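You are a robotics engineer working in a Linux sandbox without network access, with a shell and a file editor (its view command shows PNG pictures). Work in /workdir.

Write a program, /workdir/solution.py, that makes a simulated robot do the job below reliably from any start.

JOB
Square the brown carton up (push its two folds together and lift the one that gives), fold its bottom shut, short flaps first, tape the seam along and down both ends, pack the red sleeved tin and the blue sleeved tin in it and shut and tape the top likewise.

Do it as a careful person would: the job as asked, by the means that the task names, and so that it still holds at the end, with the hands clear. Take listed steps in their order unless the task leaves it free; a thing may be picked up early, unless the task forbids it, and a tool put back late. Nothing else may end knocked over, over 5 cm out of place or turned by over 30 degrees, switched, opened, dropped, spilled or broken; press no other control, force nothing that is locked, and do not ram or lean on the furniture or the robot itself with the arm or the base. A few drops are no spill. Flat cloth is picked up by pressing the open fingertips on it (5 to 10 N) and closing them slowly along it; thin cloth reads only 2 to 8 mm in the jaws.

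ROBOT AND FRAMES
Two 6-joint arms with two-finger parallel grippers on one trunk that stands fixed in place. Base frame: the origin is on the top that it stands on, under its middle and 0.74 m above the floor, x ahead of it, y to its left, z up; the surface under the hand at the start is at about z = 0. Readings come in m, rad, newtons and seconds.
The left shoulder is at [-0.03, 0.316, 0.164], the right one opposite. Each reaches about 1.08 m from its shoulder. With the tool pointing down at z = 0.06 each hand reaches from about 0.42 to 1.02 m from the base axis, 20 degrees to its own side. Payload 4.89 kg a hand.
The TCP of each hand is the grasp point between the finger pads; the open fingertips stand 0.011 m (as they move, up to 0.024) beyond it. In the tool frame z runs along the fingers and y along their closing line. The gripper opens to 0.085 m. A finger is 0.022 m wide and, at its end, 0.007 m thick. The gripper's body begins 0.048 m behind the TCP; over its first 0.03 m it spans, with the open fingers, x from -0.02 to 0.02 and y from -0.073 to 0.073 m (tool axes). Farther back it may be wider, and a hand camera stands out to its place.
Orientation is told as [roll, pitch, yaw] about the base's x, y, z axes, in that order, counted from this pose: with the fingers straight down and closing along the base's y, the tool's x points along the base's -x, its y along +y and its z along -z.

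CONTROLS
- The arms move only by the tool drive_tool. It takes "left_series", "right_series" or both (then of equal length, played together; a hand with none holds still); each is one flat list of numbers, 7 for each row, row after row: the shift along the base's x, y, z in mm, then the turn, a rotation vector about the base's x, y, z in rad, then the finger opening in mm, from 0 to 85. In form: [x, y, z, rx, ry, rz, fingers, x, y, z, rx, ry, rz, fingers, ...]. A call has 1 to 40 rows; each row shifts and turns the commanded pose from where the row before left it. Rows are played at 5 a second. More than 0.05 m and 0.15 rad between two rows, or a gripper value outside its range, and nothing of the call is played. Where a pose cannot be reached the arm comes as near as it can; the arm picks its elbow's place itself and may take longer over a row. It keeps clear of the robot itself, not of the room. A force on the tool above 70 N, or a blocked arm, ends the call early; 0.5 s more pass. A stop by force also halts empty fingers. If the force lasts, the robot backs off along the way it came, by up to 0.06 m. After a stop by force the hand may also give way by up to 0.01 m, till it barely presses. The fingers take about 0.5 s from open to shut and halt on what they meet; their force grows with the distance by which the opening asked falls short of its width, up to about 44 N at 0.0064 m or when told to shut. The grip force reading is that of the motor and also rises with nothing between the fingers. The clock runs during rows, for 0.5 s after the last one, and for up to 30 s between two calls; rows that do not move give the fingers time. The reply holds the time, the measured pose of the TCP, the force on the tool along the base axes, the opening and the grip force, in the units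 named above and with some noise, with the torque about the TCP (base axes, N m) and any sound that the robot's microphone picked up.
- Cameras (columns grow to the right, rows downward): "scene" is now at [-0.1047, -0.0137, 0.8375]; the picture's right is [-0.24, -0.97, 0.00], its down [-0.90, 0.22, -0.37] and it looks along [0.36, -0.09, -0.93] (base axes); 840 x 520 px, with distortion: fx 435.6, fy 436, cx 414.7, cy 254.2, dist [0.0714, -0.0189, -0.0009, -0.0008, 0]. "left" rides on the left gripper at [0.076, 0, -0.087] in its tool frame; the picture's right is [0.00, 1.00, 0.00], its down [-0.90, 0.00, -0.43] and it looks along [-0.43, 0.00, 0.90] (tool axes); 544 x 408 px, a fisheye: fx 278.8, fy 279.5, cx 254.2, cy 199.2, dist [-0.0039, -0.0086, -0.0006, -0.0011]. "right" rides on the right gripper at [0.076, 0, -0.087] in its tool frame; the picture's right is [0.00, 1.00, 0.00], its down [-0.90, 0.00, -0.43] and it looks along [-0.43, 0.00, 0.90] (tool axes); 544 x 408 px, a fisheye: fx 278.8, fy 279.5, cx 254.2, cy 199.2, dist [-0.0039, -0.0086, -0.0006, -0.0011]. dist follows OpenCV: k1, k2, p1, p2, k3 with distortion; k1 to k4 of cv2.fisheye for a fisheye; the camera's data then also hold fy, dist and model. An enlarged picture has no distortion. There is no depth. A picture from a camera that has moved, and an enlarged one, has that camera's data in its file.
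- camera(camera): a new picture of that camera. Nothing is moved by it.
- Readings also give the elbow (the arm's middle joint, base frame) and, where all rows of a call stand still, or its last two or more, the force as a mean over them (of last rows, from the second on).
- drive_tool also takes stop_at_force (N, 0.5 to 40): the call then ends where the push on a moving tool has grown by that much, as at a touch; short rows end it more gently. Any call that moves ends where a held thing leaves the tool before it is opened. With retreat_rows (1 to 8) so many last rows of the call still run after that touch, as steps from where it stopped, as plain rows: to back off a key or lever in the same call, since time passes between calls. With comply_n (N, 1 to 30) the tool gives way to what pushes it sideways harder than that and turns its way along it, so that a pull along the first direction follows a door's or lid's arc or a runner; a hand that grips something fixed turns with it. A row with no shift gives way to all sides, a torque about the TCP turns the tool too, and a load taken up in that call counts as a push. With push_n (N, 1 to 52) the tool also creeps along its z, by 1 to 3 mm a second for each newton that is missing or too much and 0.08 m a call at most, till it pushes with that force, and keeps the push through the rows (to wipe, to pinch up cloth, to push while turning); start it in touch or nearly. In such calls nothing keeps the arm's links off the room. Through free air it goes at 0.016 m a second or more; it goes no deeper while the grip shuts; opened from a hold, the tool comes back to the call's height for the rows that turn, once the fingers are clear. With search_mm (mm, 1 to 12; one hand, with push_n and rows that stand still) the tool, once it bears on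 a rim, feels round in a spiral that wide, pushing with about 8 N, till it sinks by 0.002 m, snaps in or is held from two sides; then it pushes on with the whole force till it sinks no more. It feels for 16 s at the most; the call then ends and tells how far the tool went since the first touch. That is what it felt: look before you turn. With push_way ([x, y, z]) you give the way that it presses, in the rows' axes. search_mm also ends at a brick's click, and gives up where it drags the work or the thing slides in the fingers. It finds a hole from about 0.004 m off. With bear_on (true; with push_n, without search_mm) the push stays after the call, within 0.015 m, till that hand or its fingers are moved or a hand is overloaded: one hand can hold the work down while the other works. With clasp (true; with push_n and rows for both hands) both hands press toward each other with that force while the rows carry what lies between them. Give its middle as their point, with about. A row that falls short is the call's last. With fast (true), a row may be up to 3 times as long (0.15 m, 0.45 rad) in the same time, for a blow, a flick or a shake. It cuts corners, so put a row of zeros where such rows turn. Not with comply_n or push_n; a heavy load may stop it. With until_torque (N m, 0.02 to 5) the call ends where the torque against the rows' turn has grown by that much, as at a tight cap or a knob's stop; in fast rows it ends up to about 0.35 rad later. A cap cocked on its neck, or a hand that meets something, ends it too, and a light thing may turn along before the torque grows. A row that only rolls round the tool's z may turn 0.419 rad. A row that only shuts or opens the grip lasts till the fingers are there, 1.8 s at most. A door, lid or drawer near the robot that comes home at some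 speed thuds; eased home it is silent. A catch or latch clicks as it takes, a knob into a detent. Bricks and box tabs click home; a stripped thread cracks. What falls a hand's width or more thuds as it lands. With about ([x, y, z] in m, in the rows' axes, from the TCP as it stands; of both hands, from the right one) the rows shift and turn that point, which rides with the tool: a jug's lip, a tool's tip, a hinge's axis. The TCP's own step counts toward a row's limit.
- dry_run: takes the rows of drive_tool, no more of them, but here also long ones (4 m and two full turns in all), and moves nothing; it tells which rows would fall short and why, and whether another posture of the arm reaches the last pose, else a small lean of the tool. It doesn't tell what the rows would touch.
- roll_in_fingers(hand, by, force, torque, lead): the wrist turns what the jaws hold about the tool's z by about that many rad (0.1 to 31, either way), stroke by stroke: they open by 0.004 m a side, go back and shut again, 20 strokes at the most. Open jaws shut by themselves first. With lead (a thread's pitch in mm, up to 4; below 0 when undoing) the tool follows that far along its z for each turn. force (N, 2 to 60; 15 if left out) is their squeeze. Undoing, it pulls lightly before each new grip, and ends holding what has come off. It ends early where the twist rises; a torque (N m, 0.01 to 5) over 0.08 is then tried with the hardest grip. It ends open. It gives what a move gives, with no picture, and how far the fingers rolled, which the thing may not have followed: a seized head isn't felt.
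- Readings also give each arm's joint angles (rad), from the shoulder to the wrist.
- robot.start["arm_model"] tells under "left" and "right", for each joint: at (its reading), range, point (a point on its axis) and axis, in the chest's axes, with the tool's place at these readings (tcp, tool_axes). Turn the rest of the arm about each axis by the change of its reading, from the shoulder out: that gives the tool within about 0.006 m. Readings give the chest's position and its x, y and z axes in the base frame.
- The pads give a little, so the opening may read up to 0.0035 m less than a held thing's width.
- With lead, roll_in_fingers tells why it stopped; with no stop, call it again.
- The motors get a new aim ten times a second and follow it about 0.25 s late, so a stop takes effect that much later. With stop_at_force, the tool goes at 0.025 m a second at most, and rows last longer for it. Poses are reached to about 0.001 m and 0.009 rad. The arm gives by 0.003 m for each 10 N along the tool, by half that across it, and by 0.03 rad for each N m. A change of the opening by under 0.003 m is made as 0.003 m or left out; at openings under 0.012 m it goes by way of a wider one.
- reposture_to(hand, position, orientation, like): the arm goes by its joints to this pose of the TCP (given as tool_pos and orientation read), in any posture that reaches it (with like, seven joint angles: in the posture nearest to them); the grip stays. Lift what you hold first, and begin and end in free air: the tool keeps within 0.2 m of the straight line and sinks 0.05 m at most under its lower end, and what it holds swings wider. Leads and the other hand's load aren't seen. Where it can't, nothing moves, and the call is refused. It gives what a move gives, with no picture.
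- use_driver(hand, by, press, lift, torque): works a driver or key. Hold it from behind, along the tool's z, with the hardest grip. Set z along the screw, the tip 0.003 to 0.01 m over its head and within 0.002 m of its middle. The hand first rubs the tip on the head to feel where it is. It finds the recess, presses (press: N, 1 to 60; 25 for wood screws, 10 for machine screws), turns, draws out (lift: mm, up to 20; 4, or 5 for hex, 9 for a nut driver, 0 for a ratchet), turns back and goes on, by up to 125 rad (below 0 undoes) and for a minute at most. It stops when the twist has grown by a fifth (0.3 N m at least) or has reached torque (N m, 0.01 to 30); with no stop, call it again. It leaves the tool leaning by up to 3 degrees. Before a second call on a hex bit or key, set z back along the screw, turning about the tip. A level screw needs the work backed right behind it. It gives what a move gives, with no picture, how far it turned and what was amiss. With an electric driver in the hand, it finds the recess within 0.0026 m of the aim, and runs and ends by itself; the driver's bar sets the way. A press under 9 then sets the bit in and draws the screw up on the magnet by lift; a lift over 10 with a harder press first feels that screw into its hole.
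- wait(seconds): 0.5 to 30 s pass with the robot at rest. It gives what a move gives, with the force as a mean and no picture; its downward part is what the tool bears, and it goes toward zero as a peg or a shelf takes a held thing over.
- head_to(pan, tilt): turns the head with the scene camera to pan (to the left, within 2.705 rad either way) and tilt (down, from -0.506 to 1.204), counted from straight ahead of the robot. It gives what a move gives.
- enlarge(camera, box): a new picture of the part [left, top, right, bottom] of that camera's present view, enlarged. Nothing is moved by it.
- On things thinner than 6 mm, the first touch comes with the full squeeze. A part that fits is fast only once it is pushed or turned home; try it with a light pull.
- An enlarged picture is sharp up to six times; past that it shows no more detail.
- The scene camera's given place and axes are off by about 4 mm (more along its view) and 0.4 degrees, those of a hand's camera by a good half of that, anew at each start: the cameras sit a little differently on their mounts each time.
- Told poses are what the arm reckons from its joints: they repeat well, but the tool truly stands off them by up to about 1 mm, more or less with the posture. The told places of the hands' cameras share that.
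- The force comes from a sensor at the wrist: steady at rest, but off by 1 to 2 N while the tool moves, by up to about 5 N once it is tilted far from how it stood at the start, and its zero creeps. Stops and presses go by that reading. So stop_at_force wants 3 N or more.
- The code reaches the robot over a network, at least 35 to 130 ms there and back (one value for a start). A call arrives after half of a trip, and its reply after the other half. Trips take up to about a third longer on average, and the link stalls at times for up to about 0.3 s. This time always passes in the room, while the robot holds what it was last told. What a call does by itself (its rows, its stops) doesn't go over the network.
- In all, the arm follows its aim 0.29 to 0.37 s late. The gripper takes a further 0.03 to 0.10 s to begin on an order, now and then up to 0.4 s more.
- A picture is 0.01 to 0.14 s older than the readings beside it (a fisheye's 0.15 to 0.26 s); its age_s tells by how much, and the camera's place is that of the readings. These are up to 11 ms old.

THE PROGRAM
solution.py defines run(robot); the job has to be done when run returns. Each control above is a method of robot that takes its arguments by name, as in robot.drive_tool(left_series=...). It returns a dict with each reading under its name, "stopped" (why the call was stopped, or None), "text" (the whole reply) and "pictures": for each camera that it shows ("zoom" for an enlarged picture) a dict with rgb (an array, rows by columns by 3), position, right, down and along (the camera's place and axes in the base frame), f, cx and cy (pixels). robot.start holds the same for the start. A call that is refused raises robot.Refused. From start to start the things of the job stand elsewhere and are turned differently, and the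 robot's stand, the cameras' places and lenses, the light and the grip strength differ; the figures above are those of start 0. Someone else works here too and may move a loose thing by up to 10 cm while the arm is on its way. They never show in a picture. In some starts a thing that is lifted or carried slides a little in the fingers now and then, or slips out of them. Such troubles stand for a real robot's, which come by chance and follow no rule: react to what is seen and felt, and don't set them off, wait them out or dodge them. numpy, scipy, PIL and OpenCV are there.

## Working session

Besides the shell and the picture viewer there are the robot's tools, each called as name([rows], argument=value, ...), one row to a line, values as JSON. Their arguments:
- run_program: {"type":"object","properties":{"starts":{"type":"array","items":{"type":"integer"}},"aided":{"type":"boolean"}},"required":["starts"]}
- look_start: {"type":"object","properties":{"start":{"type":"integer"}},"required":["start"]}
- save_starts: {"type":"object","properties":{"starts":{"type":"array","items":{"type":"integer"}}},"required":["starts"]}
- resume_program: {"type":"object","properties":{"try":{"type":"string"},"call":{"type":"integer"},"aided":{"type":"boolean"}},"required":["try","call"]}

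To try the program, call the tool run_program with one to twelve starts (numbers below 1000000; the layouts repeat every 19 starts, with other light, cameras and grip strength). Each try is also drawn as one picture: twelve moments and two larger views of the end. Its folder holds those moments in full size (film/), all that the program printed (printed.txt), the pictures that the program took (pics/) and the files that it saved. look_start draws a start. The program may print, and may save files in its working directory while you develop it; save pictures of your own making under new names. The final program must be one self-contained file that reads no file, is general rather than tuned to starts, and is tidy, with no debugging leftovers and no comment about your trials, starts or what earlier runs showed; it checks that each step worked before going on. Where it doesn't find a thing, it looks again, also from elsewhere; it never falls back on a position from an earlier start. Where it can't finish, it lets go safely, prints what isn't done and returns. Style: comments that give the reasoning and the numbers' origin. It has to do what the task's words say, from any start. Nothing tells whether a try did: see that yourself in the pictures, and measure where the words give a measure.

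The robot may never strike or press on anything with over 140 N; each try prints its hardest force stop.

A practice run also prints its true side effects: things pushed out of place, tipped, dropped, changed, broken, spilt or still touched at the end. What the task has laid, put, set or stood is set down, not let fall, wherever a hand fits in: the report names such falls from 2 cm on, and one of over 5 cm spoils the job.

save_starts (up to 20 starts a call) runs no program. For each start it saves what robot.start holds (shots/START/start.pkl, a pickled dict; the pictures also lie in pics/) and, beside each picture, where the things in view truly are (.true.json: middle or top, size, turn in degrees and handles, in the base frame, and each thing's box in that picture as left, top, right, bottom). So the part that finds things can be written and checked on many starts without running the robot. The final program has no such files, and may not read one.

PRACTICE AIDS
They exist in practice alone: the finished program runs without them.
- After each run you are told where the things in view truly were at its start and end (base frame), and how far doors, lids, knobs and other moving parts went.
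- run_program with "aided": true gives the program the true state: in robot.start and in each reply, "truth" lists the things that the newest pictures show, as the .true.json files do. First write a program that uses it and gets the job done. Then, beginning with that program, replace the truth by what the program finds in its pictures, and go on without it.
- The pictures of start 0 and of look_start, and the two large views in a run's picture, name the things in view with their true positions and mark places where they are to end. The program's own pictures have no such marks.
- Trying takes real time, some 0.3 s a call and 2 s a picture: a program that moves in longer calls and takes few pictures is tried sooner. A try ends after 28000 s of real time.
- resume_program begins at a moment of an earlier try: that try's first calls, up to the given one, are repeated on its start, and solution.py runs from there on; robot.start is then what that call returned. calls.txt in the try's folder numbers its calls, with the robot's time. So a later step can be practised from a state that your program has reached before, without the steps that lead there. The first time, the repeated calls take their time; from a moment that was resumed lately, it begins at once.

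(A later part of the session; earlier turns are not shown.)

```bash
cd /workdir; cat src/a_geo.py src/c_things.py
```

```text
"""Erect a flat carton, tape its bottom, pack two tins in it, and tape its top.

Lengths are in metres, design angles in degrees, joint angles in radians. A pose is a 4 x 4 matrix
in the base frame. The file goes from geometry over the arms and the cameras to the job's steps.
"""
import re
from contextlib import contextmanager, suppress
from copy import copy
from itertools import product

import cv2
import numpy as np
from scipy.ndimage import distance_transform_edt
from scipy.optimize import least_squares
from scipy.spatial.distance import cdist
from scipy.spatial.transform import Rotation

X, Y, Z = np.eye(3)


class Trouble(Exception):
    """A step did not do what it should have done."""


# --------------------------------------------------------------------------------------- geometry

def sin(angle):
    return np.sin(np.radians(angle))


def cos(angle):
    return np.cos(np.radians(angle))


def dot(a, b):
    return np.einsum("...i,...i", a, b)


def norm(v):
    return np.sqrt(dot(v, v))


def unit(v):
    return v / np.asarray(norm(v))[..., None]


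def turn(axis, angle):
    return Rotation.from_rotvec(axis * np.radians(angle)).as_matrix()


def axes(z, x):
    """The rotation whose z axis is z and whose x axis is as near to x as it can be."""
    z = unit(z)
    x = unit(x - z * (x @ z))
    return np.column_stack([x, np.cross(z, x), z])


def pose(point, rotation=np.eye(3)):
    result = np.eye(4)
    result[:3, :3], result[:3, 3] = rotation, point
    return result


def on_table(x, y, yaw):
    return pose([x, y, 0], turn(Z, yaw))


def table_place(frame):
    """x, y and yaw of a pose."""
    return np.array([frame[0, 3], frame[1, 3], np.degrees(np.arctan2(frame[1, 0], frame[0, 0]))])


def placed(local, point, rotation):
    """The pose with this rotation that has its own point `local` at `point`."""
    return pose(point - rotation @ local, rotation)


def raised(frame, height):
    return pose(Z * height) @ frame


def shifted(frame, steps):
    """A pose moved over the table by each step: x, y, and a turn about its own middle."""
    frames = np.repeat(frame[None], len(steps), 0)
    frames[:, :3, :3] = Rotation.from_rotvec(np.radians(steps[:, 2:]) * Z).as_matrix() @ frame[:3, :3]
    frames[:, :2, 3] += steps[:, :2]
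    return frames


def drawn_back(tool, distance):
    return tool @ pose(-Z * distance)


def inverse(frame):
    return np.linalg.inv(frame)


def apply(frames, points):
    """Points (n x 3, or one) given in one pose or in a stack of poses, in the base frame."""
    points = np.asarray(points, float)
    origin = frames[..., None, :3, 3] if points.ndim > 1 else frames[..., :3, 3]
    return points @ np.swapaxes(frames[..., :3, :3], -1, -2) + origin


def laid_out(frames, balls):
    """Balls (n x 4: centre, radius) given in each of these poses, in the base frame."""
    centres = apply(np.reshape(frames, (-1, 4, 4)), balls[:, :3])
    return np.concatenate([centres, balls[:, 3:] + 0 * centres[..., :1]], -1)


def twist(a, b):
    return Rotation.from_matrix(b[:3, :3] @ a[:3, :3].T).as_rotvec()


def apart(a, b):
    """Distance and angle (rad) between two poses."""
    return norm(b[:3, 3] - a[:3, 3]), norm(twist(a, b))


def blend(a, b, share):
    return pose(a[:3, 3] + (b[:3, 3] - a[:3, 3]) * share,
                Rotation.from_rotvec(twist(a, b) * share).as_matrix() @ a[:3, :3])


def wrapped(angle, period=360):
    return (angle + period / 2) % period - period / 2


def sweep(first, last, step):
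    """Both ends and even steps of at most `step` between them."""
    return np.linspace(first, last, int(np.ceil(abs(last - first) / step)) + 1)


def segment_distance(a, b, c, d):
    """Least distance between the segments a-b and c-d."""
    u, v, w = b - a, d - c, a - c
    uu, uv, vv, uw, vw = dot(u, u) + 1e-12, dot(u, v), dot(v, v) + 1e-12, dot(u, w), dot(v, w)
    s = np.clip((uv * vw - vv * uw) / (uu * vv - uv * uv + 1e-14), 0, 1)
    t = np.clip((uv * s + vw) / vv, 0, 1)
    s = np.clip((uv * t - uw) / uu, 0, 1)
    return norm(w + s[..., None] * u - t[..., None] * v)


def block_distance(points, frame, half):
    """Distance of points from a block given by its middle's pose and half sizes; below 0 inside."""
    x, y, z = (np.abs(points @ axis - frame[:3, 3] @ axis) - size for axis, size in zip(frame[:3, :3].T, half))
    return np.sqrt(sum(np.maximum(beyond, 0) ** 2 for beyond in (x, y, z))) + np.minimum(np.maximum(np.maximum(x, y), z), 0)


def ball_distance(balls, others, far=0.05):
    """For each set of balls (n x k x 4: centre, radius), its least distance from the other balls, up to `far`."""
    flat, others = balls.reshape(-1, 4), others.reshape(-1, 4)
    towards = unit((others.mean(0) - flat.mean(0))[:3])   # what lies far apart along this need not be compared
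    fronts, backs = flat @ [*towards, 1], others @ [*towards, -1]
    near, others = np.flatnonzero(fronts > backs.min() - far), others[backs < fronts.max() + far]
    gaps = np.full(len(flat), far)
    for part in np.array_split(near, len(near) // 200 + 1):
        gaps[part] = (cdist(flat[part, :3], others[:, :3]) - others[:, 3]).min(1, initial=1) - flat[part, 3]
    return np.minimum(gaps, far).reshape(len(balls), -1).min(1)


def find_path(clearance, start, goal, spread, margin):
    """Corners of a path between two points of a configuration space, by two random trees.

    clearance maps points to the room left there. The path keeps `margin`, except near its ends,
    which may be tighter; `spread` is the scale of each coordinate.
    """
    ends = clearance(np.array([start, goal]))

    def length(step):
        return norm(step / spread)

    def is_free(a, b):
        points = np.linspace(a, b, int(length(b - a) / 0.05) + 2)
        ramp = np.minimum(ends[0] + 0.02 * length(points - start), ends[1] + 0.02 * length(points - goal))
        return (clearance(points) > np.minimum(margin, ramp - 0.002)).all()

    def nearest(tree, point):
        return tree[length(np.array([branch[-1] for branch in tree]) - point).argmin()]

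    if is_free(start, goal):
        return [start, goal]
    chance = np.random.default_rng(0)
    trees = [[start]], [[goal]]
    for count in range(3000):
        grown, other = trees[count % 2], trees[1 - count % 2]
        point = start + (goal - start) * chance.random() + chance.normal(0, spread)
        branch = nearest(grown, point)
        point = branch[-1] + (point - branch[-1]) * min(1, 0.7 / length(point - branch[-1]))
        if not is_free(branch[-1], point):
            continue
        grown.append(branch + [point])
        rest = nearest(other, point)
        if is_free(point, rest[-1]):
            path = (grown[-1] + rest[::-1])[::-1 if count % 2 else 1]
            corners, at = [start], 0
            while at < len(path) - 1:
                at = next(k for k in range(len(path) - 1, at, -1) if k == at + 1 or is_free(path[at], path[k]))
                corners.append(path[at])
            return corners
    raise Trouble("no free way")


# ----------------------------------------------------------------------------------------- things

# The carton: 0.2 x 0.15 x 0.1 m inside, of 4 mm card, its flaps hinged at the card's inner face.
CARD, FLAP = 0.004, 0.075
INNER = np.array([0.1, 0.075, 0.05])   # half sizes
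OUTER = INNER + CARD
# Lying flat, its frame is at the middle of the wide wall that lies on the table, x towards the fold
# that gives and y towards its top. The other fold stays on the table.
FIXED_FOLD, GIVING_FOLD, FLAT_HALF_WIDTH = -0.1, 0.25, INNER[2] + FLAP
FLAT_MIDDLE = (FIXED_FOLD + GIVING_FOLD) / 2

# A tin's frame is on the table under its middle, x along it.
TIN = np.array([0.0585, 0.0285, 0.021])   # half sizes
TINS = "red tin", "blue tin"

# The tape gun lies on its side. Its frame is on the table under the middle of its outline, x to the
# nose, y to the roll's side.
ROLLER, ROLLER_RADIUS = np.array([0.141, -0.05, 0.029]), 0.0125
HANDLE_LINE, HANDLE_WIDTH = -0.018, 0.022
GUN_BALLS = np.array(
    [[0.141, -0.05, z, 0.0135] for z in (0.012, 0.029, 0.046)] + [[0.115, -0.035, z, 0.02] for z in (0.018, 0.04)]
    + [[0.085, -0.025, 0.029, 0.034], [-0.015, -0.025, 0.025, 0.033]]
    + [[0.033 + 0.028 * cos(a), 0.0095 + 0.028 * sin(a), 0.029, 0.033] for a in range(0, 360, 60)]
    + [[x, HANDLE_LINE, 0.029, 0.018] for x in np.arange(-0.14, -0.03, 0.025)])
TIN_BALLS = np.array([[x, y, TIN[2], 0.024] for x in (-0.04, 0, 0.04) for y in (-0.01, 0.01)])

# Blocks of the loose things: middle and half sizes.
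BLOCKS = {"gun": [([0.033, 0.0095, 0.029], [0.05, 0.05, 0.029]), ([0.11, -0.035, 0.029], [0.045, 0.028, 0.029]),
                  ([-0.085, HANDLE_LINE, 0.027], [0.068, 0.012, 0.02])],
          "carton": [([FLAT_MIDDLE, 0, 0.006], [0.175, FLAT_HALF_WIDTH, 0.006])],
          **{name: [(TIN[2] * Z, TIN)] for name in TINS}}


def blocks_of(name, place):
    return [(place @ pose(middle), np.array(half)) for middle, half in BLOCKS[name]]


def load_of(name, grip):
    """A held thing as balls in the tool frame; `grip` is the tool's pose in the thing's frame."""
    balls = GUN_BALLS if name == "gun" else TIN_BALLS
    return laid_out(inverse(grip), balls)[0]


def footprint(x_from, x_to, half_width):
    """A rectangle on the table as a grid of points (balls without size)."""
    return np.array([[x, y, 0.005, 0] for x in sweep(x_from, x_to, 0.025) for y in sweep(-half_width, half_width, 0.025)])


CARTON_POINTS = footprint(FIXED_FOLD, GIVING_FOLD, FLAT_HALF_WIDTH)


class Box:
    """The squared carton. Its frame is at the middle of its walls, x along the seams, z to its top."""

    def __init__(self, frame, shut=()):
        self.shut = shut   # the ends that are taped: -1 the bottom, 1 the top
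        self.low, self.high = (end * (OUTER + Z * (0 if end in shut else FLAP - CARD)) for end in (-1, 1))
        self.frame = raised(frame, -self.lowest(frame))

    def lowest(self, frame):
        return apply(frame, list(product(*zip(self.low, self.high))))[:, 2].min()

    def points(self):
        """A grid through the box with its flaps, as balls without size in its own frame."""
        return np.array([[*point, 0] for point in product(*[sweep(low, high, 0.04) for low, high in zip(self.low, self.high)])])

    def ground(self):
        """The frame on the table under it with x along the seam, pointing away from the robot or to its left."""
        x, y, yaw = table_place(self.frame)
        return on_table(x, y, 45 + wrapped(yaw - 45, 180))

    def top(self):
        """Height of the upper long flaps' outside once they are shut."""
        return self.frame[2, 3] + OUTER[2]

    def solid(self):
        return [(self.frame @ pose((self.low + self.high) / 2), (self.high - self.low) / 2)]

    def walls(self):
        """Blocks for the box standing open at the top, with all its upper flaps up."""
        height = (self.top() - CARD + FLAP) / 2
        return [(self.ground() @ pose(side * axis * (OUTER - CARD / 2) + Z * height),
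                 OUTER * (X + Y - axis) + axis * CARD / 2 + Z * height) for axis in (X, Y) for side in (1, -1)]

    def body(self, *extras):
        """Blocks for the standing box up to its shut upper flaps, and more given in its ground frame."""
        parts = [(Z * self.top() / 2, OUTER * (X + Y) + Z * self.top() / 2), *extras]
        return [(self.ground() @ pose(middle), np.array(half)) for middle, half in parts]

    def roofed(self):
        """Blocks for the standing box with its upper long flaps sprung back half way."""
        return self.body(([0, 0, self.top()], [INNER[0], 0.04, 0.05]))
```

```bash
cd /workdir; cat src/b_arm.py
```

```text
# ------------------------------------------------------------------------------------------- arms

SHUT, OPEN = 0.0, 0.085
NO_LOAD = np.zeros((0, 4))
TOOL_DOWN = np.diag([-1.0, 1.0, -1.0])   # the tool's axes where roll, pitch and yaw read zero

# The right arm's lengths and ranges, as in the robot's arm_model; the left one is its mirror image.
SHOULDER = np.array([0.06, -0.42, 0.164])
UPPER_ARM, FOREARM, SIDE_STEP, WRIST, HAND = 0.425, 0.392, 0.134, 0.1, 0.242
JOINT_LOW = np.array([-2.967, -1.658, 0.035, -1.152, 0.25, -3.054])   # 5th: off the wrist's singularity
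JOINT_HIGH = np.array([2.967, 1.955, 2.862, 4.765, 2.89, 3.054])
FOLDED_BACK = np.array([0.1, -0.8, 1.9, 1.6, 2.1, 0.0])   # out of the scene camera's view of the table

# An arm as capsules: base, shoulder, upper arm, elbow, forearm, three wrist parts, the gripper's
# links, its fingertips, the camera and the block opposite it. Against the room each is a row of balls.
RADII = np.array([0.06, 0.06, 0.05, 0.055, 0.038, 0.04, 0.04, 0.04, 0.024, 0.012, 0.02, 0.026])
LINKS, FINGERS = 8, 9
BALL_COUNTS = [2, 2, 8, 3, 9, 4, 4, 4, 5, 4, 2, 1]
BALL_PART = np.repeat(np.arange(len(RADII)), BALL_COUNTS)
BALL_SHARE = np.concatenate([np.linspace(0, 1, count) for count in BALL_COUNTS])[:, None]
# Parts that can meet, with the gap at which the controller starts to hold them apart.
PAIR_A, PAIR_B, PAIR_GAP = map(np.array, zip(
    *[(a, b, 0.038 if a < LINKS else 0.032 if a == LINKS else 0.022) for a in range(5, 12) for b in range(3)],
    *[(a, b, 0.03) for a in range(7, 12) for b in (3, 4)], (4, 0, 0.03), (4, 1, 0.03)))
# The head's post, its foot and its bracket, as capsules.
POST_FROM = np.array([[0, 0, 0.1], [0, 0, 0], [0.05, 0, 0.09]])
POST_TO = np.array([[-0.12, 0, 0.8], [0, 0, 0.05], [-0.06, 0, 0.09]])
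POST_RADII = np.array([0.03, 0.055, 0.03])
MOUNTS = [(pose(foot * (X + Y)), np.array([half, half, 0.02]))   # where the post and the arms stand on the table
          for foot, half in ((0 * Z, 0.05), (SHOULDER, 0.06), (SHOULDER * [1, -1, 1], 0.06))]


def fingertip(rotation, opening, towards):
    """In the tool frame, the point of the fingertips that lies farthest in a direction."""
    reach = np.interp(opening, [0, 0.03, 0.05, 0.07, 0.085], [0.024, 0.0236, 0.0215, 0.017, 0.011])
    corners = np.array([[x, side * (opening / 2 + y), reach]
                        for x in (-0.011, 0.011) for y in (0, 0.007) for side in (1, -1)])
    along = corners @ rotation.T @ towards
    return corners[along > along.max() - 1e-4].mean(0)


def touching(point, rotation, opening, towards):
    """The tool pose whose fingertips, pushing in a direction, just touch a point."""
    return placed(fingertip(rotation, opening, towards), point, rotation)


def leaning(away, lean, camera):
    """A hand that comes from above, its wrist leant in the direction `away`, its camera on one side."""
    return axes(-Z * cos(lean) - away * sin(lean), camera)


class Arm:
    """One arm: its geometry, its last readings and what it was last told."""

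    def __init__(self, side):
        self.side = side
        self.mirror = np.diag([1, -1 if side == "left" else 1, 1, 1.0])
        self.aim = None             # the commanded pose; rows are steps from it
        self.opening = OPEN
        self.load = NO_LOAD         # what the hand holds, as balls in the tool frame

    def read(self, reply):
        def reading(name):
            return np.array(reply[f"{self.side}_{name}"])

        self.tool = pose(reading("tool_pos"), Rotation.from_euler("xyz", reading("orientation")).as_matrix() @ TOOL_DOWN)
        self.joints = np.delete(reading("joint angles"), 2)   # the third of the seven is a dummy
        self.force, self.torque, self.width = reading("wrist_force"), reading("wrist_torque"), reading("grip_width")

    def solve(self, tools):
        """Joint angles for tool poses (elbow up, wrist unflipped), and which of the poses are in reach."""
        tools = self.mirror @ tools @ self.mirror
        x, z = tools[..., :3, 0], tools[..., :3, 2]
        wrist = tools[..., :3, 3] - HAND * z - SHOULDER
        radius = norm(wrist[..., :2])
        pan = wrapped(np.arctan2(wrist[..., 1], wrist[..., 0]) - np.arcsin(np.minimum(SIDE_STEP / radius, 1)), 2 * np.pi)
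        ahead = np.stack([np.cos(pan), np.sin(pan), 0 * pan], -1)
        bend = np.arccos(np.clip(dot(z, np.cross(Z, ahead)), -1, 1))
        pitch = np.arctan2(-dot(z, ahead), -z[..., 2])
        link = ahead * np.cos(pitch)[..., None] - Z * np.sin(pitch)[..., None]
        out, up = dot(wrist - WRIST * link, ahead), (wrist - WRIST * link)[..., 2]
        cosine = (out ** 2 + up ** 2 - UPPER_ARM ** 2 - FOREARM ** 2) / (2 * UPPER_ARM * FOREARM)
        elbow = np.arccos(np.clip(cosine, -1, 1))
        lift = np.arctan2(out, up) - np.arctan2(FOREARM * np.sin(elbow), UPPER_ARM + FOREARM * np.cos(elbow))
        middle = (JOINT_LOW[3] + JOINT_HIGH[3]) / 2
        nod = middle + wrapped(lift + elbow - pitch - middle, 2 * np.pi)
        roll = np.arctan2(dot(np.cross(x, link), z), -dot(link, x))
        return np.stack([pan, lift, elbow, nod, bend, roll], -1), (radius > SIDE_STEP) & (np.abs(cosine) < 1)

    def shape(self, joints, opening=OPEN):
        """The tool poses at these joint angles, and both ends of each capsule."""
        pan, lift, elbow, nod, bend, roll = (joints[..., k, None] for k in range(6))
        ahead = X * np.cos(pan) + Y * np.sin(pan)
        aside = np.cross(Z, ahead)
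        upper = Z * np.cos(lift) + ahead * np.sin(lift)
        fore = Z * np.cos(lift + elbow) + ahead * np.sin(lift + elbow)
        pitch = lift + elbow - nod
        link = ahead * np.cos(pitch) - Z * np.sin(pitch)
        z = aside * np.cos(bend) - (Z * np.cos(pitch) + ahead * np.sin(pitch)) * np.sin(bend)
        x = -link * np.cos(roll) - np.cross(z, link) * np.sin(roll)
        base = SHOULDER + 0 * ahead
        knee = base + 0.007 * aside + UPPER_ARM * upper
        first = knee + FOREARM * fore
        second = first + (SIDE_STEP - 0.007) * aside
        third = second + WRIST * link
        tools = np.zeros(joints.shape[:-1] + (4, 4))
        tools[..., :3, :], tools[..., 3, 3] = np.stack([x, np.cross(z, x), z, third + HAND * z], -1), 1
        tip = opening / 2 + 0.003
        capsules = [(base - 0.1 * Z, base + 0.02 * Z), (base + 0.038 * aside, base + 0.158 * aside),
                    (base + 0.138 * aside, base + 0.138 * aside + 0.4 * upper),
                    (knee + 0.02 * aside, knee + 0.14 * aside), (knee + 0.01 * fore, knee + 0.39 * fore),
                    (first - 0.02 * aside, first + 0.12 * aside), (second - 0.01 * link, second + 0.11 * link),
                    (third - 0.02 * z, third + 0.11 * z)]
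        capsules += [(apply(tools, a), apply(tools, b)) for a, b in (
            ([0, -0.05, -0.05], [0, 0.05, -0.05]), ([0, -tip, 0.002], [0, tip, 0.002]),
            ([0.05, 0, -0.112], [0.083, 0, -0.1]), ([-0.04, 0, -0.103], [-0.04, 0, -0.103]))]
        starts, ends = (np.stack(points, -2) @ self.mirror[:3, :3] for points in zip(*capsules))
        return self.mirror @ tools @ self.mirror, starts, ends

    def body(self, joints, opening, load):
        """The arm with its load as balls, and its room from its own parts, the post and its joints' ends."""
        tools, a, b = self.shape(joints, opening)
        own = segment_distance(a[..., PAIR_A, :], b[..., PAIR_A, :], a[..., PAIR_B, :], b[..., PAIR_B, :])
        own = (own - RADII[PAIR_A] - RADII[PAIR_B] - PAIR_GAP).min(-1)
        centres = np.concatenate([a[..., BALL_PART, :] * (1 - BALL_SHARE) + b[..., BALL_PART, :] * BALL_SHARE,
                                  apply(tools, load[:, :3])], -2)
        radii = np.concatenate([RADII[BALL_PART], load[:, 3]]) + 0 * centres[..., 0]
        post = segment_distance(centres[..., None, :], centres[..., None, :], POST_FROM, POST_TO) - POST_RADII
        limits = np.minimum(joints - JOINT_LOW, JOINT_HIGH - joints).min(-1) * 0.2   # 0.05 rad counts as 1 cm
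        # The arm's own shape is known better than the room's, so a third of the room will do there.
        room = np.minimum(np.minimum(3 * own, limits), (post.min(-1) - radii).min(-1))
        return np.concatenate([centres, radii[..., None]], -1), room

    def balls(self):
        return self.body(self.joints, self.width, self.load)[0]


class Move:
    """One way to do something with one hand: the tool's poses, and whatever names that way."""

    def __init__(self, poses, way=None):
        self.poses, self.way = list(poses), way
        self.arm = self.opening = self.balls = self.room = None   # known once it has been rated
        self.moved = NO_LOAD   # the balls of a thing that it moves along


MAP_LOW, MAP_STEP, MAP_SHAPE = np.array([-0.2, -1.2]), 0.005, (190, 380)   # the table map's corner, cell, x by y
CLUTTER_HEIGHT = 0.06   # other things on the bench, leaflets apart, are no taller
ENOUGH, PLENTY = 0.012, 0.02   # room with which to stop searching, and beyond which a move gets no better


def map_value(table_map, points):
    cell = np.clip(np.rint((points[..., :2] - MAP_LOW) / MAP_STEP).astype(int), 0, np.array(MAP_SHAPE) - 1)
    return table_map[cell[..., 0], cell[..., 1]]


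def map_of(balls):
    """Each map cell's distance from where these balls come low enough to meet a thing on the table; below 0 there."""
    taken = np.zeros(MAP_SHAPE, np.uint8)
    for x, y, z, radius in balls[balls[:, 2] - balls[:, 3] < CLUTTER_HEIGHT]:
        across = max(0.012, np.sqrt(radius ** 2 - max(z - CLUTTER_HEIGHT, 0) ** 2))
        cv2.circle(taken, np.rint(([x, y] - MAP_LOW) / MAP_STEP).astype(int)[::-1].tolist(), round(across / MAP_STEP), 1, -1)
    taken = cv2.morphologyEx(taken, cv2.MORPH_CLOSE, np.ones((7, 7)))   # the balls sample the moves with gaps
    return (distance_transform_edt(taken == 0) - distance_transform_edt(taken)) * MAP_STEP


class Cell:
    """Both arms in their room: chooses among moves, finds ways and drives."""

    def __init__(self, robot):
        self.robot = robot
        self.left, self.right = self.arms = Arm("left"), Arm("right")
        self.blocks = {"mounts": MOUNTS}      # by name, lists of (pose, half sizes) to keep clear of
        self.clutter = np.zeros(MAP_SHAPE)    # each map cell's distance from anything but bare table
        self.heard = ""
        self.note(robot.start)
        for arm in self.arms:
            arm.aim = arm.tool

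    def note(self, reply):
        for arm in self.arms:
            arm.read(reply)
        self.heard += str(reply.get("heard") or "")

    def other(self, arm):
        return self.right if arm is self.left else self.left

    def room_at(self, balls, skip=()):
        """Each ball's room from the clutter and from all blocks but those named."""
        centres = balls[..., :3]
        room = np.hypot(map_value(self.clutter, centres), np.maximum(centres[..., 2] - CLUTTER_HEIGHT, 0))
        for name, blocks in self.blocks.items():
            for block in () if name in skip else blocks:
                room = np.minimum(room, block_distance(centres, *block))
        return room - balls[..., 3]

    def arm_room(self, arm, joints, opening, load, work=None):
        """An arm's balls and least room at these joint angles; its gripper and load may touch `work`."""
        balls, own = arm.body(joints, opening, load)
        part = np.concatenate([BALL_PART, np.full(len(load), FINGERS)])
        room = self.room_at(balls, [work])
        room = np.where(part == FINGERS, room + 0.01, np.minimum(room, balls[..., 2] - balls[..., 3] + 0.01))
        for block in self.blocks.get(work, ()):   # the work's place is known well, so less room will do
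            near = block_distance(balls[..., :3], *block) - balls[..., 3] + 0.01
            room = np.where((part == LINKS) | (part == FINGERS), room, np.minimum(room, near))
        return balls, np.minimum(own, room[..., part > 1].min(-1))   # base and shoulder cannot give way

    def rate(self, arm, moves, opening, load=NO_LOAD, work=None, beside=None):
        """Note each move's least room and the arm's balls along it, and return the rooms.

        `beside` are the other arm's balls meanwhile; without them it counts as folded back.
        """
        if not moves:
            return np.zeros(0)
        joints, reached = arm.solve(np.array([move.poses for move in moves]))
        balls, room = self.arm_room(arm, joints, opening, load, work)
        smooth = np.abs(np.diff(joints, axis=1)).max((1, 2), initial=0) < 2.5   # no joint has to go round
        room = np.where(reached.all(1) & smooth, room.min(1), -1)
        beside = self.other(arm).body(FOLDED_BACK, OPEN, NO_LOAD)[0] if beside is None else beside
        if len(beside) and (room > 0).any():
            room[room > 0] = np.minimum(room[room > 0], ball_distance(balls[room > 0], beside) - 0.005)
        for move, move.balls, move.room in zip(moves, balls, room):
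            move.arm, move.opening = arm, opening
        return room

    @staticmethod
    def merit(room):
        """Room counts up to PLENTY; earlier moves in a list are liked a little better."""
        return np.where(room > 0, np.minimum(room, PLENTY) - np.linspace(0, 0.006, len(room)), -np.inf)

    def choose(self, arm, moves, opening, load=NO_LOAD, work=None, beside=None):
        """The roomiest of the moves."""
        room = self.rate(arm, moves, opening, load, work, beside)
        if not (room > 0).any():
            raise Trouble(f"the {arm.side} arm has no room to work on the {work}")
        return moves[self.merit(room).argmax()]

    def choose_pair(self, left_moves, left_opening, right_moves, right_opening, work):
        """The roomiest pair of moves for both hands at once."""
        left_merit = self.merit(self.rate(self.left, left_moves, left_opening, work=work, beside=NO_LOAD))
        right_room = self.rate(self.right, right_moves, right_opening, work=work, beside=NO_LOAD)
        rights = [move for move in right_moves if move.room > 0]
        best, pair = -np.inf, None
        for k in np.argsort(-left_merit)[:12] if rights else ():
            room = np.minimum(right_room[right_room > 0], left_moves[k].room)
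            room = np.minimum(room, ball_distance(np.array([move.balls for move in rights]), left_moves[k].balls) - 0.005)
            merit = self.merit(room) - 0.006 * k / len(left_moves)
            if merit.max() > best:
                best, pair, least = merit.max(), (left_moves[k], rights[merit.argmax()]), room[merit.argmax()]
        if pair is None:
            raise Trouble(f"the arms have no room to work on the {work} together")
        pair[0].room = pair[1].room = least
        return pair

    def drive(self, paths, step=0.045, swing=0.14, guard=None, settle=False):
        """Take hands through lists of poses in step, at most `step` m and `swing` rad a row.

        With `guard` (N) an unexpected touch ends the move. `settle` ends it with still rows, so
        that the force is read as a mean.
        """
        rows = {arm: [arm.aim] for arm in paths}
        for k in range(max(map(len, paths.values()))):
            goals = {arm: path[min(k, len(path) - 1)] for arm, path in paths.items()}
            count = int(max((apart(rows[arm][-1], goal) / np.array([step, swing])).max()
                            for arm, goal in goals.items()) - 1e-6) + 1
            for arm, goal in goals.items():
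                rows[arm] += [blend(rows[arm][-1], goal, (n + 1) / count) for n in range(count)]
        series = {}
        for arm, poses in rows.items():
            poses += poses[-1:] * 3 * settle
            series[arm] = np.array([[*(b[:3, 3] - a[:3, 3]) * 1000, *twist(a, b), arm.opening * 1000]
                                    for a, b in zip(poses, poses[1:])])
        for first in range(0, max(map(len, series.values())), 40):
            call = {f"{arm.side}_series": part[first:first + 40].ravel().tolist() for arm, part in series.items()}
            reply = self.robot.drive_tool(**call, **({"stop_at_force": guard} if guard else {}))
            self.note(reply)
            for arm, poses in rows.items():
                arm.aim = poses[min(first + 40, len(poses) - 1)]
                short, cut_off = apart(arm.aim, arm.tool)[0], f"{arm.side} hand out of reach" in reply["text"]
                if reply["stopped"] or cut_off:
                    arm.aim = arm.tool   # after either, the controller goes on from where the tool is
                if short > (0.004 if cut_off else 0.02) and not reply["stopped"]:
                    raise Trouble(f"the {arm.side} arm fell short")
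            if "left the tool" in str(reply["stopped"]) and not any(len(arm.load) for arm in paths):
                # Card that both fingers only pushed on can count as held; that is no reason to stop.
                row = first + int(re.search(r"row (\d+)", reply["stopped"])[1])
                return self.drive({arm: poses[row:] for arm, poses in rows.items()}, step, swing, guard, settle)
            if reply["stopped"]:
                raise Trouble(f"a move was stopped ({reply['stopped']})")

    def grip(self, arm, opening):
        arm.opening = opening
        self.drive({arm: [arm.aim]}, settle=True)

    def wait(self, seconds):
        self.note(self.robot.wait(seconds=seconds))

    def press(self, arm, direction, force, give, unloaded):
        """Creep until the tool pushes with `force` N; it yields by `give` m per N; `unloaded` reads as none."""
        for _ in range(8):
            missing = force - (unloaded - arm.force) @ direction
            if abs(missing) < 0.7 + 0.1 * force:
                return
            self.drive({arm: [pose(direction * np.clip(missing * give, -0.006, 0.006)) @ arm.aim]}, 0.003, settle=True)
        raise Trouble(f"the {arm.side} hand found nothing to press on")

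    def way_to(self, arm, goal, opening):
        """Tool poses that take an arm through free air to the joint angles `goal`."""
        other = self.other(arm).balls()

        def clearance(joints):
            balls, room = self.arm_room(arm, joints, max(opening, arm.width), arm.load)
            # A wrist over its own base would leave the first joint's angle open for the controller.
            reach = (UPPER_ARM * np.sin(joints[:, 1]) + FOREARM * np.sin(joints[:, 1] + joints[:, 2])
                     + WRIST * np.cos(joints[:, 1] + joints[:, 2] - joints[:, 3]))
            return np.min([room, ball_distance(balls, other) - 0.01, reach - 0.05], 0)

        if clearance(goal[None])[0] < -0.012:
            raise Trouble(f"the {arm.side} arm's goal is not free")
        corners = find_path(clearance, arm.joints, goal, np.full(6, 0.7), 0.018)
        poses = [arm.tool]
        for a, b in zip(corners, corners[1:]):
            fine = arm.shape(np.linspace(a, b, int(np.abs(b - a).max() / 0.01) + 2))[0]
            for this, following in zip(fine, fine[1:]):
                if (apart(poses[-1], following) > np.array([0.044, 0.135])).any():
                    poses.append(this)
            poses += [fine[-1]] * 2   # a still row keeps the arm from cutting the corner
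        return poses[1:]

    def travel(self, arm, goal, opening=None, staying=None):
        """Go through free air to a tool pose. The other arm makes way first, unless it is staying."""
        if staying is None:
            self.fold_back(self.other(arm))
        arm.opening = arm.opening if opening is None else opening
        poses = self.way_to(arm, arm.solve(goal)[0], arm.opening)
        # Counting the rows from where the tool is, rather than from its aim, cancels the arm's sag.
        arm.aim = arm.tool
        self.drive({arm: poses[:-1] + [goal]})
        arm.aim = arm.tool

    def begin(self, *moves, staying=None):
        """Bring the hands to the first poses of their moves."""
        for move in moves:
            self.travel(move.arm, move.poses[0], move.opening, staying)
            staying = move.arm

    def play(self, moves, first, last, *pace, **options):
        """Drive the poses from `first` up to `last` of one move, or of two together."""
        self.drive({move.arm: move.poses[first:last] for move in moves}, *pace, **options)

    def fold_back(self, *arms):
        """Take arms out of the way and out of the scene camera's view."""
        for arm in sorted(arms, key=lambda arm: -arm.tool[2, 3]):
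            if np.abs(arm.joints - FOLDED_BACK)[:5].max() > 0.1:
                poses = self.way_to(arm, FOLDED_BACK, arm.opening)
                arm.aim = arm.tool
                self.drive({arm: poses})
```

```bash
cd /workdir; sed -n 1,380p src/e_job.py
```

```text
# ------------------------------------------------------------------------------------------ plans

def tin_grip(lean, camera, at=0):
    """The tool in a tin's frame: across it, the fingertips 18 mm down its sides, leant along it."""
    return pose([at, 0, 2 * TIN[2] + 0.002], leaning(X, lean, camera * X))


def gun_grip(lean, camera, at):
    """The tool in the gun's frame: across the handle, leant towards the nose."""
    return pose([at, HANDLE_LINE, 0.032], leaning(X, lean, camera * X))


# The gun's handle lies too near the right arm's base for an upright hand, so that hand leans over the
# roll, the farther back the more it leans. For taping the left hand comes from behind the handle.
FETCH_GRIPS = [gun_grip(lean, camera, at) for lean, at in ((22, -0.054), (30, -0.058), (12, -0.05), (0, -0.045), (40, -0.07))
               for camera in (1, -1)]
TAPING_GRIPS = [gun_grip(lean, 1, -0.05) for lean in (-25, -18, -33)]
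PACKING_GRIPS = [tin_grip(10 * end, end, -0.015 * end) for end in (1, -1)]   # one grip, from either end
TIN_GRIPS = [tin_grip(lean, camera) for lean in (0, 15, -15, 30, -30) for camera in (1, -1)]
JAWS = {"gun": 0.05, **{name: OPEN for name in TINS}}   # the opening with which the hand comes
APPROACH = 0.08   # a grip is lined up from this far back, where the hand's camera sees the thing whole

LEG = 0.05        # how far the tape goes down each end wall, as the leaflet draws it
START_TILT, END_TILT, CUT_TILT = 5, 50, 36


def reaching(place, grip):
    """The tool lined up before a grip, at it, and lifted."""
    return [drawn_back(place @ grip, APPROACH), place @ grip, raised(place @ grip, 0.05)]


def gun_pose(along, height, tilt):
    """In the box's ground frame, the gun with its roller's middle there, its handle tilted ahead of upright."""
    nose, roll_side = -Z * cos(tilt) - X * sin(tilt), Z * sin(tilt) - X * cos(tilt)
    return placed(ROLLER, np.array([along, 0, height]), np.column_stack([nose, roll_side, np.cross(nose, roll_side)]))


def taping_outline(box, grip):
    """The tool's main poses in taping: five while a hand holds ahead of it, then five with that hand behind."""
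    top = box.top()
    wall, over = OUTER[0] + ROLLER_RADIUS, top + ROLLER_RADIUS
    return [box.ground() @ gun_pose(*where) @ grip for where in (
        (-wall - 0.03, top - LEG, START_TILT), (-wall, top - LEG, START_TILT), (-wall, top - 0.03, START_TILT),
        (-wall, over, START_TILT), (-0.07, over, START_TILT + 5), (0.06, over, 40), (wall, over, END_TILT),
        (wall, top - LEG, END_TILT), (wall, top - LEG, CUT_TILT), (wall + 0.03, top - LEG, CUT_TILT))]


def fold_edge(flat, lean, side, along, height):
    """A half open hand beside a fold, touching it with the fingertips' inner edges only.

    Flat finger faces would pinch both layers of card and lock the fold.
    """
    rotation = leaning(side * X, lean, side * X)
    return flat @ touching(np.array([along, 0, height]), rotation, 0.05, -side * X)


def fixed_fold_hand(flat, gap, height=0.004, lean=10):
    return fold_edge(flat, lean, -1, FIXED_FOLD - gap, height)


def giving_fold_hand(flat, angle, gap, lift):
    """The hand at the fold that gives, when the narrow wall under it stands at this angle."""
    return fold_edge(flat, 15, 1, INNER[0] + 2 * INNER[1] * cos(angle) + gap, CARD + 2 * INNER[1] * sin(angle) + lift)


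def lying_box(flat):
    return Box(flat @ pose(0 * Z, turn(X, -90)))


def flap_hand(ground, hinge, outward, rotation, angle, radius=0.055):
    """Shut fingertips on the outside of a flap that is folded in by this angle."""
    push = -outward * cos(angle) - Z * sin(angle)
    point = hinge + (Z * cos(angle) - outward * sin(angle)) * radius - push * CARD
    return ground @ touching(point, rotation, SHUT, push)


def least_room(*moves):
    return min(move.room for move in moves)


def is_at(place, site):
    """Near enough for the moves that were planned for a site to have room still."""
    return (apart(place, site) < np.array([0.008, 0.06])).all()


def upside_down(site, shut=()):
    return Box(site @ pose(0 * Z, turn(X, 180)), shut)


def swept(*moves):
    """All balls of the arms and of what they move, along these moves."""
    return np.vstack([part.reshape(-1, 4) for move in moves for part in (move.balls, move.moved)])


class Planner:
    """Chooses places on the table and the hands' moves. Nothing here moves the robot."""

    def __init__(self, cell):
        self.cell = cell
        self.left, self.right = cell.arms

    @contextmanager
    def supposing(self, without=(), **blocks):
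        """For a while, reckon with these blocks too, and without those named."""
        kept = self.cell.blocks
        self.cell.blocks = {name: part for name, part in {**kept, **blocks}.items() if name not in without}
        try:
            yield
        finally:
            self.cell.blocks = kept

    def floor_room(self, frames, balls, skip=()):
        """For each pose, the least room of these balls, laid out from it."""
        return self.cell.room_at(laid_out(frames, balls), skip).min(-1)

    def moving(self, move, frames, balls, name):
        """Count the room of the thing that a move takes through these poses toward the move's room."""
        move.moved, move.room = laid_out(frames, balls), min(move.room, self.floor_room(frames, balls, [name]).min())
        if move.room <= 0:
            raise Trouble(f"no room to move the {name}")

    @staticmethod
    def best(candidates, moves_of, what, count=25):
        """The first candidate whose moves have room enough, else the roomiest of the first so many; and its moves."""
        found = []
        for candidate in candidates[:count]:
            with suppress(Trouble):
                found.append((candidate, moves_of(candidate)))
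                if least_room(*found[-1][1]) > ENOUGH:
                    break
        if not found:
            raise Trouble(f"no room {what}")
        return max(found, key=lambda result: least_room(*result[1]))

    # ---- places

    def carrying(self, arms, name, place, grips, spots):
        """The move that takes a loose thing to one of the spots, earlier ones by preference."""
        def moves():
            return [Move(reaching(place, grip) + reaching(spot, grip), spot) for spot in spots for grip in grips]

        arm = max(arms, key=lambda arm: self.cell.merit(self.cell.rate(arm, moves(), JAWS[name], work=name)).max(initial=-1))
        return self.cell.choose(arm, moves(), JAWS[name], work=name)

    def parking(self, name, spots, grips, reserved):
        """Those spots for a loose thing from which the left hand can take it, the best first, and their rooms.

        The thing had better be clear of the `reserved` balls, though the arms may find other moves.
        """
        balls = GUN_BALLS if name == "gun" else TIN_BALLS
        room = self.floor_room(spots, balls, [name])
        spots, room = spots[room > 0.008], room[room > 0.008]
        clear = (map_value(map_of(reserved), apply(spots, balls[:, :3])) - balls[:, 3]).min(-1) + 0.01
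        merit = np.minimum(room, PLENTY) + np.minimum(clear, PLENTY) - np.linspace(0, 0.006, len(spots))
        order = np.argsort(-merit)[:1000]
        moves = [Move(reaching(spot, grip)) for spot in spots[order] for grip in grips]
        handy = self.cell.rate(self.left, moves, JAWS[name], work=name).reshape(-1, len(grips)).max(1)
        ranks = [k for k in np.argsort(-merit[order] - 2 * np.minimum(handy, PLENTY)) if handy[k] > 0.004]
        return spots[order][ranks], np.minimum(handy, np.minimum(room, clear)[order])[ranks]

    def tin_spots(self, name, place, site, reserved):
        """Where a tin can wait until it is packed; none if it can stay."""
        spots = [on_table(*spot) for spot in product(sweep(-0.04, 0.56, 0.012), sweep(-0.2, 0.35, 0.012), (0, 45, 90, 135))]
        spots.sort(key=lambda spot: norm(spot[:3, 3] - place[:3, 3]))
        with self.supposing(without=["carton"], box=Box(site, (-1,)).solid()):
            if any(self.parking(name, place[None], PACKING_GRIPS, reserved)[1] > ENOUGH):
                return []
            spots = self.parking(name, np.array(spots), PACKING_GRIPS, reserved)[0]
        if not len(spots):
            raise Trouble(f"no free spot for the {name}")
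        return [spot @ on_table(0, 0, yaw) for spot in spots[:12] for yaw in (0, 180)]

    def handing_over(self, site, grip, home, reserved):
        """The right hand's move that lays the gun where the left hand can take it by its taping grip."""
        spots = np.array([on_table(*spot) for spot in product(sweep(0.18, 0.44, 0.02), sweep(-0.6, -0.2, 0.02), range(105, 300, 15))])
        with self.supposing(box=upside_down(site).roofed()):
            spots, rooms = self.parking("gun", spots, [grip], reserved)
            spots, rooms = spots[rooms > 0][:150], rooms[rooms > 0][:150]
            moves = [Move(reaching(home, fetch) + reaching(spot, fetch), spot) for spot in spots for fetch in FETCH_GRIPS]
            rooms = np.minimum(self.cell.rate(self.right, moves, JAWS["gun"], work="gun"), np.repeat(rooms, len(FETCH_GRIPS)))
        if not (rooms > 0).any():
            raise Trouble("no spot to pass the gun from hand to hand")
        move = moves[self.cell.merit(rooms).argmax()]
        move.room, move.moved = rooms[moves.index(move)], laid_out(move.way, GUN_BALLS)
        return move

    def taping_site(self, gun):
        """Where the box is to stand, the left hand's grip on the gun, and all moves made there.

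        The seam has to lie about diagonal, so that the left arm has the gun at its own side.
        """
        sites = np.array([on_table(*site) for site in product(sweep(0.26, 0.365, 0.015), sweep(-0.2, 0.01, 0.015), (45, 35, 55))])
        free = self.floor_room(sites, footprint(-0.125, 0.125, OUTER[1]))
        sites, free, candidates = sites[free > 0.01], free[free > 0.01], []
        for grip in TAPING_GRIPS:
            moves = [Move(taping_outline(upside_down(site), grip) + taping_outline(Box(site, (-1,)), grip)) for site in sites]
            with self.supposing(without=["gun"]):
                room = np.minimum(self.cell.rate(self.left, moves, HANDLE_WIDTH, load_of("gun", grip)), free)
            candidates += [(min(room, PLENTY) - 0.03 * norm((table_place(site) - [0.29, 0, 45]) * [1, 0.7, 0.003]), site, grip)
                           for site, room in zip(sites, room) if room > 0]

        def moves_of(candidate):
            site, grip = candidate
            boxes = upside_down(site), Box(site, (-1,))
            with self.supposing(without=["gun"]):
                moves = [move for box in boxes for move in (*self.taping(box, grip), *self.short_folding(box), *self.long_folding(box))]
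                moves += [self.packing(boxes[1], corner) for corner in (1, -1)]
            return moves + [self.handing_over(site, grip, gun, swept(*moves))]

        return self.best([candidate[1:] for candidate in sorted(candidates, key=lambda candidate: -candidate[0])], moves_of, "to tape the box")

    def turning_site(self, site, grip, gun, reserved):
        """Where the box is to be turned over and which way round; the moves from the taping site and back, and last the gun's to its spot."""
        places = [on_table(*place) for place in product(sweep(0.21, 0.33, 0.03), sweep(-0.2, 0.04, 0.04), (25, 5))]
        places = sorted(np.array(places)[self.floor_room(places, footprint(-0.14, 0.14, OUTER[1])) > 0.015], key=lambda place: apart(place, site)[0])

        def moves_of(candidate):
            place, sense = candidate
            with self.supposing(without=["gun"]):
                first = self.rolling(upside_down(place, (-1,)), Y, sense)
                second = self.rolling(Box(first[0].way, (-1,)), Y, sense)
                moves = [*first, *second, *self.shifting(upside_down(site, (-1,)), place), self.steering(Box(second[0].way, (-1,)), site)]
            return moves + [self.handing_over(site, grip, gun, np.vstack([reserved, swept(*moves)]))]

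        return self.best(list(product([site, *places], (1, -1))), moves_of, "to turn the box over", 100)

    def squaring_site(self, flat, taping_site):
        """Where the flat carton is to lie and how far it is to slide as it opens, and the moves up to the taping site."""
        sites = [on_table(*site) for site in product(sweep(0.18, 0.33, 0.015), sweep(-0.24, 0.14, 0.02), (-90, -83, -76, -68, -60, -100))]
        free = self.floor_room(sites, footprint(FIXED_FOLD - 0.02, GIVING_FOLD + 0.02, FLAT_HALF_WIDTH), ["mounts"]) > 0.015
        candidates = list(product([flat, *np.array(sites)[free]], (0, 0.04, -0.04, 0.08, -0.08, -0.12)))
        pairs = [self.squaring(*candidate) for candidate in candidates]
        room = np.min([self.cell.rate(arm, [pair[k] for pair in pairs], 0.05) for k, arm in enumerate(self.cell.arms)], 0)
        ends = np.array([site @ pose(X * slide) for site, slide in candidates])
        room = np.minimum(room, self.floor_room(ends, footprint(FIXED_FOLD - 0.04, INNER[0], FLAT_HALF_WIDTH), ["mounts"]))
        # Best of all it stays where it is, and ends near the taping site.
        cost = [0.3 * norm(end[:3, 3] - taping_site[:3, 3]) + 0.1 * abs(slide) + 0.04 * (site is not flat)
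                + 0.1 * norm(site[:3, 3] - flat[:3, 3]) for end, (site, slide) in zip(ends, candidates)]
        order = np.argsort(cost - 6 * np.minimum(room, 0.015))

        def moves_of(k):
            rolls = self.standing_up(lying_box(ends[k]), taping_site)
            self.cell.choose_pair(pairs[k][:1], 0.05, pairs[k][1:], 0.05, "carton")
            pairs[k][0].moved = laid_out([blend(flat, candidates[k][0], share) for share in (0.5, 1)] + [ends[k]], CARTON_POINTS)
            return [*pairs[k], *rolls, self.steering(Box(rolls[0].way), taping_site)]

        chosen, moves = self.best(order[room[order] > 0], moves_of, "to square the carton", 100)
        return candidates[chosen], moves

    # ---- moves

    def squaring(self, flat, slide):
        """The outlines of both hands' moves in squaring, the carton sliding lengthwise between them."""
        slid = flat @ pose(X * slide)
        fixed = Move([fixed_fold_hand(flat, 0.012, 0.06), fixed_fold_hand(flat, 0.012),
                      fixed_fold_hand(slid, 0.003, 0.0095, 25), fixed_fold_hand(slid, 0.03, 0.05, 25)])
        giving = Move([giving_fold_hand(flat, 2, 0.012, 0.05), giving_fold_hand(flat, 2, 0.012, 0),
                       *[giving_fold_hand(slid, angle, 0, 0) for angle in (65, 90, 135)]])
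        return fixed, giving

    def dragging(self, flat, site):
        """One hand's move that slides the flat carton under two fingertips."""
        start, goal = table_place(flat), table_place(site)
        goal[2] = start[2] + wrapped(goal[2] - start[2])
        corners = find_path(lambda places: self.floor_room([on_table(*place) for place in places], CARTON_POINTS, ["carton", "mounts"]),
                            start, goal, np.array([0.05, 0.05, 15]), 0.01)
        last = goal - corners[-2]   # the carton lags behind the soft fingertips by 4 mm and 5 degrees
        corners[-1] = goal + [*0.004 * unit(last[:2] + 1e-9), np.clip(last[2], -5, 5)]
        way = [on_table(*place) for a, b in zip(corners, corners[1:]) for place in np.linspace(a, b, 5)]

        def moves():
            holds = [touching(np.array([at, 0, 0.011]), leaning(X, lean, camera * X), OPEN, -Z)
                     for at in (0.04, 0, 0.09) for lean in (0, -15, 15, -30, 30) for camera in (1, -1)]
            return [Move([raised(flat @ hold, 0.06), *[place @ hold for place in way], raised(way[-1] @ hold, 0.06)]) for hold in holds]

        arm = max(self.cell.arms, key=lambda arm: self.cell.merit(self.cell.rate(arm, moves(), OPEN, work="carton")).max())
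        return self.cell.choose(arm, moves(), OPEN, work="carton")

    def rolling(self, box, axis, sense, shift=(0, 0, 0)):
        """Both hands' moves that roll the clasped box a quarter turn about its own x or y axis.

        One hand's two fingertips turn it, the other's shut tips are the pivot. `sense` is 1, -1, or 0
        for no roll; meanwhile the box goes over the table by `shift` (x, y, yaw).
        """
        # A box that is only shifted can be taken higher up, by steeper hands.
        middle, cones = (box.frame[:3, 3], (56, 48, 64)) if sense else (box.frame[:3, 3] + Z * 0.025, (64, 72, 78))
        half, about = OUTER @ axis, box.frame[:3, :3] @ axis
        leftward = about * np.sign(about[1])
        # The box is lifted 12 mm, turned with its lowest corner at that height, and set down.
        shares = np.array([0, *sweep(0, 1, 1 / 12), 1])
        unrolled = shifted(box.frame, shares[:, None] * shift)
        frames = np.array([frame @ pose(0 * Z, turn(axis, 90 * sense * share)) for frame, share in zip(unrolled, shares)])
        frames[:, 2, 3] += np.pad(np.full(13, 0.012), 1) - [box.lowest(frame) for frame in frames]
        unrolled[:, 2, 3] = frames[:, 2, 3]

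        def clasping(outward, cone, swing, opening):
            rotation = axes(-outward * cos(cone) - turn(leftward, swing) @ Z * sin(cone), outward)
            tool = touching(middle + outward * (half - 0.002), rotation, opening, -outward)   # 2 mm each make 5 N
            steps = (frames if opening else unrolled) @ inverse(box.frame)
            near, far = ([raised(step @ pose(outward * gap) @ tool, lift) for step in steps[[0, -1]]] for gap, lift in ((0.02, 0), (0.04, 0.02)))
            return Move([far[0], near[0], *steps @ tool, near[1], far[1]], frames[-1])

        pairs = []
        for turner in self.cell.arms:
            choices = []
            for arm, outward in ((self.left, leftward), (self.right, -leftward)):
                if arm is turner:   # it swings through a quarter turn, so it starts 45 degrees back
                    opening, swings = 0.06, np.array([0, 15, -15, 30, -30]) - 45 * sense * np.sign(about[1])
                else:
                    opening, swings = SHUT, (0, 25, -25, 50, -50)
                choices += [[clasping(outward, cone, swing, opening) for cone in cones for swing in swings], opening]
            with self.supposing(box=box.solid()), suppress(Trouble):
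                pairs.append(self.cell.choose_pair(*choices, "box"))
        if not pairs:
            raise Trouble("the arms have no room to roll the box")
        pair = pairs[self.cell.merit(np.array([least_room(*pair) for pair in pairs])).argmax()]
        self.moving(pair[0], frames, box.points(), "box")
        return pair

    def standing_up(self, box, site):
        return self.rolling(box, X, -1, (*(site[:2, 3] - box.frame[:2, 3]) / 2, 0))

    def shifting(self, box, site):
        return self.rolling(box, Y, 0, table_place(site) - table_place(box.ground()))

    def steering(self, box, site):
        """The left hand's move that slides the standing box to a site, holding it by an upright long flap."""
        ground, rim, moves = box.ground(), box.top() - CARD + FLAP, []
        way = [blend(ground, site, share) for share in sweep(0, 1, 0.25)]
        for side, lean, camera in product((1, -1), (0, 15, -15, 30, -30), (1, -1)):
            poses = [place @ pose([0, side * (INNER[1] + CARD / 2), rim - 0.012], leaning(X, lean, camera * X)) for place in way]
            moves.append(Move([drawn_back(poses[0], 0.06), *poses, drawn_back(poses[-1], 0.06)]))
        move = self.cell.choose(self.left, moves, 0.04, work="box")
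        self.moving(move, way, footprint(-OUTER[0], OUTER[0], OUTER[1]), "box")
        return move

    def short_folding(self, box):
        """Both hands' moves that fold a short flap each, so that their pushes cancel."""
        ground, top = box.ground(), box.top()

        def moves(outward):
            hinge, found = outward * INNER[0] + Z * (top - 2 * CARD), []
            for lean, aside, camera in product((20, 10, 30), (0, 10, -10), (1, -1)):
                rotation = turn(X, aside) @ leaning(outward, lean, camera * outward)
                poses = [flap_hand(ground, hinge, outward, rotation, angle) for angle in (-20, *sweep(0, 120, 10), 90, 50)]
                found.append(Move([raised(poses[0], 0.05), *poses, raised(poses[-1], 0.06)]))
            return found

        with self.supposing(box=box.body(*[([0, side * INNER[1], top], [INNER[0], CARD, FLAP]) for side in (1, -1)])):
            return self.cell.choose_pair(moves(X), SHUT, moves(-X), SHUT, "box")

    def long_folding(self, box):
        """The moves that turn one long flap by its corner, hold the short ones down meanwhile, and shut each long one."""
        ground, top = box.ground(), box.top()

        def shutting(outward):
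            hinge, found = outward * INNER[1] + Z * (top - CARD), []
            for lean, aside, camera in product((35, 25, 45), (0, 20, -20), (outward, -outward, X, -X)):
                rotation = turn(Y, aside) @ leaning(outward, lean, camera)
                poses = [flap_hand(ground, hinge, outward, rotation, angle) for angle in (-20, *sweep(-5, 93, 10), 60, 30)]
                found.append(Move([pose(ground[:3, :3] @ outward * 0.03 + Z * 0.03) @ poses[0], *poses, raised(poses[-1], 0.06)]))
            return found

        hinge, pinches = ground @ pose([0, INNER[1], top - CARD]), []
        for lean, camera in product((62, 55, 70), (1, -1)):   # leant that far, the gripper's links stay beyond the box's end
            grip = pose([INNER[0] - 0.012, CARD / 2, 0.05], leaning(X, lean, camera * X))
            poses = [hinge @ pose(0 * Z, turn(X, angle)) @ grip for angle in (*sweep(0, 48, 8), 32, 18)]
            pinches.append(Move([drawn_back(poses[0], 0.06), *poses, drawn_back(poses[-1], 0.06)]))
        holds = [ground @ touching(np.array([0, -0.03, top - 2 * CARD]), leaning(-Y, lean, camera * Y), OPEN, -Z)
                 for lean, camera in product((0, 5), (-1, 1))]
        with self.supposing(box=box.body(*[([0, side * INNER[1], top], [INNER[0], CARD, FLAP]) for side in (1, -1)])):
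            pinch, hold = self.cell.choose_pair(pinches, 0.03, [Move([raised(hold, 0.11), hold]) for hold in holds], OPEN, "box")
        with self.supposing(box=box.body()):
            right = self.cell.choose(self.right, shutting(-Y), SHUT, work="box", beside=pinch.balls[-4:])
            return pinch, hold, right, self.cell.choose(self.left, shutting(Y), SHUT, work="box", beside=right.balls[-4:])

    def taping(self, box, grip):
        """The outline of the left hand's move with the gun, and the right hand's holds ahead of it and behind it."""
        def holds(places, yaws):
            """The open hand across the seam, a fingertip on each long flap."""
```

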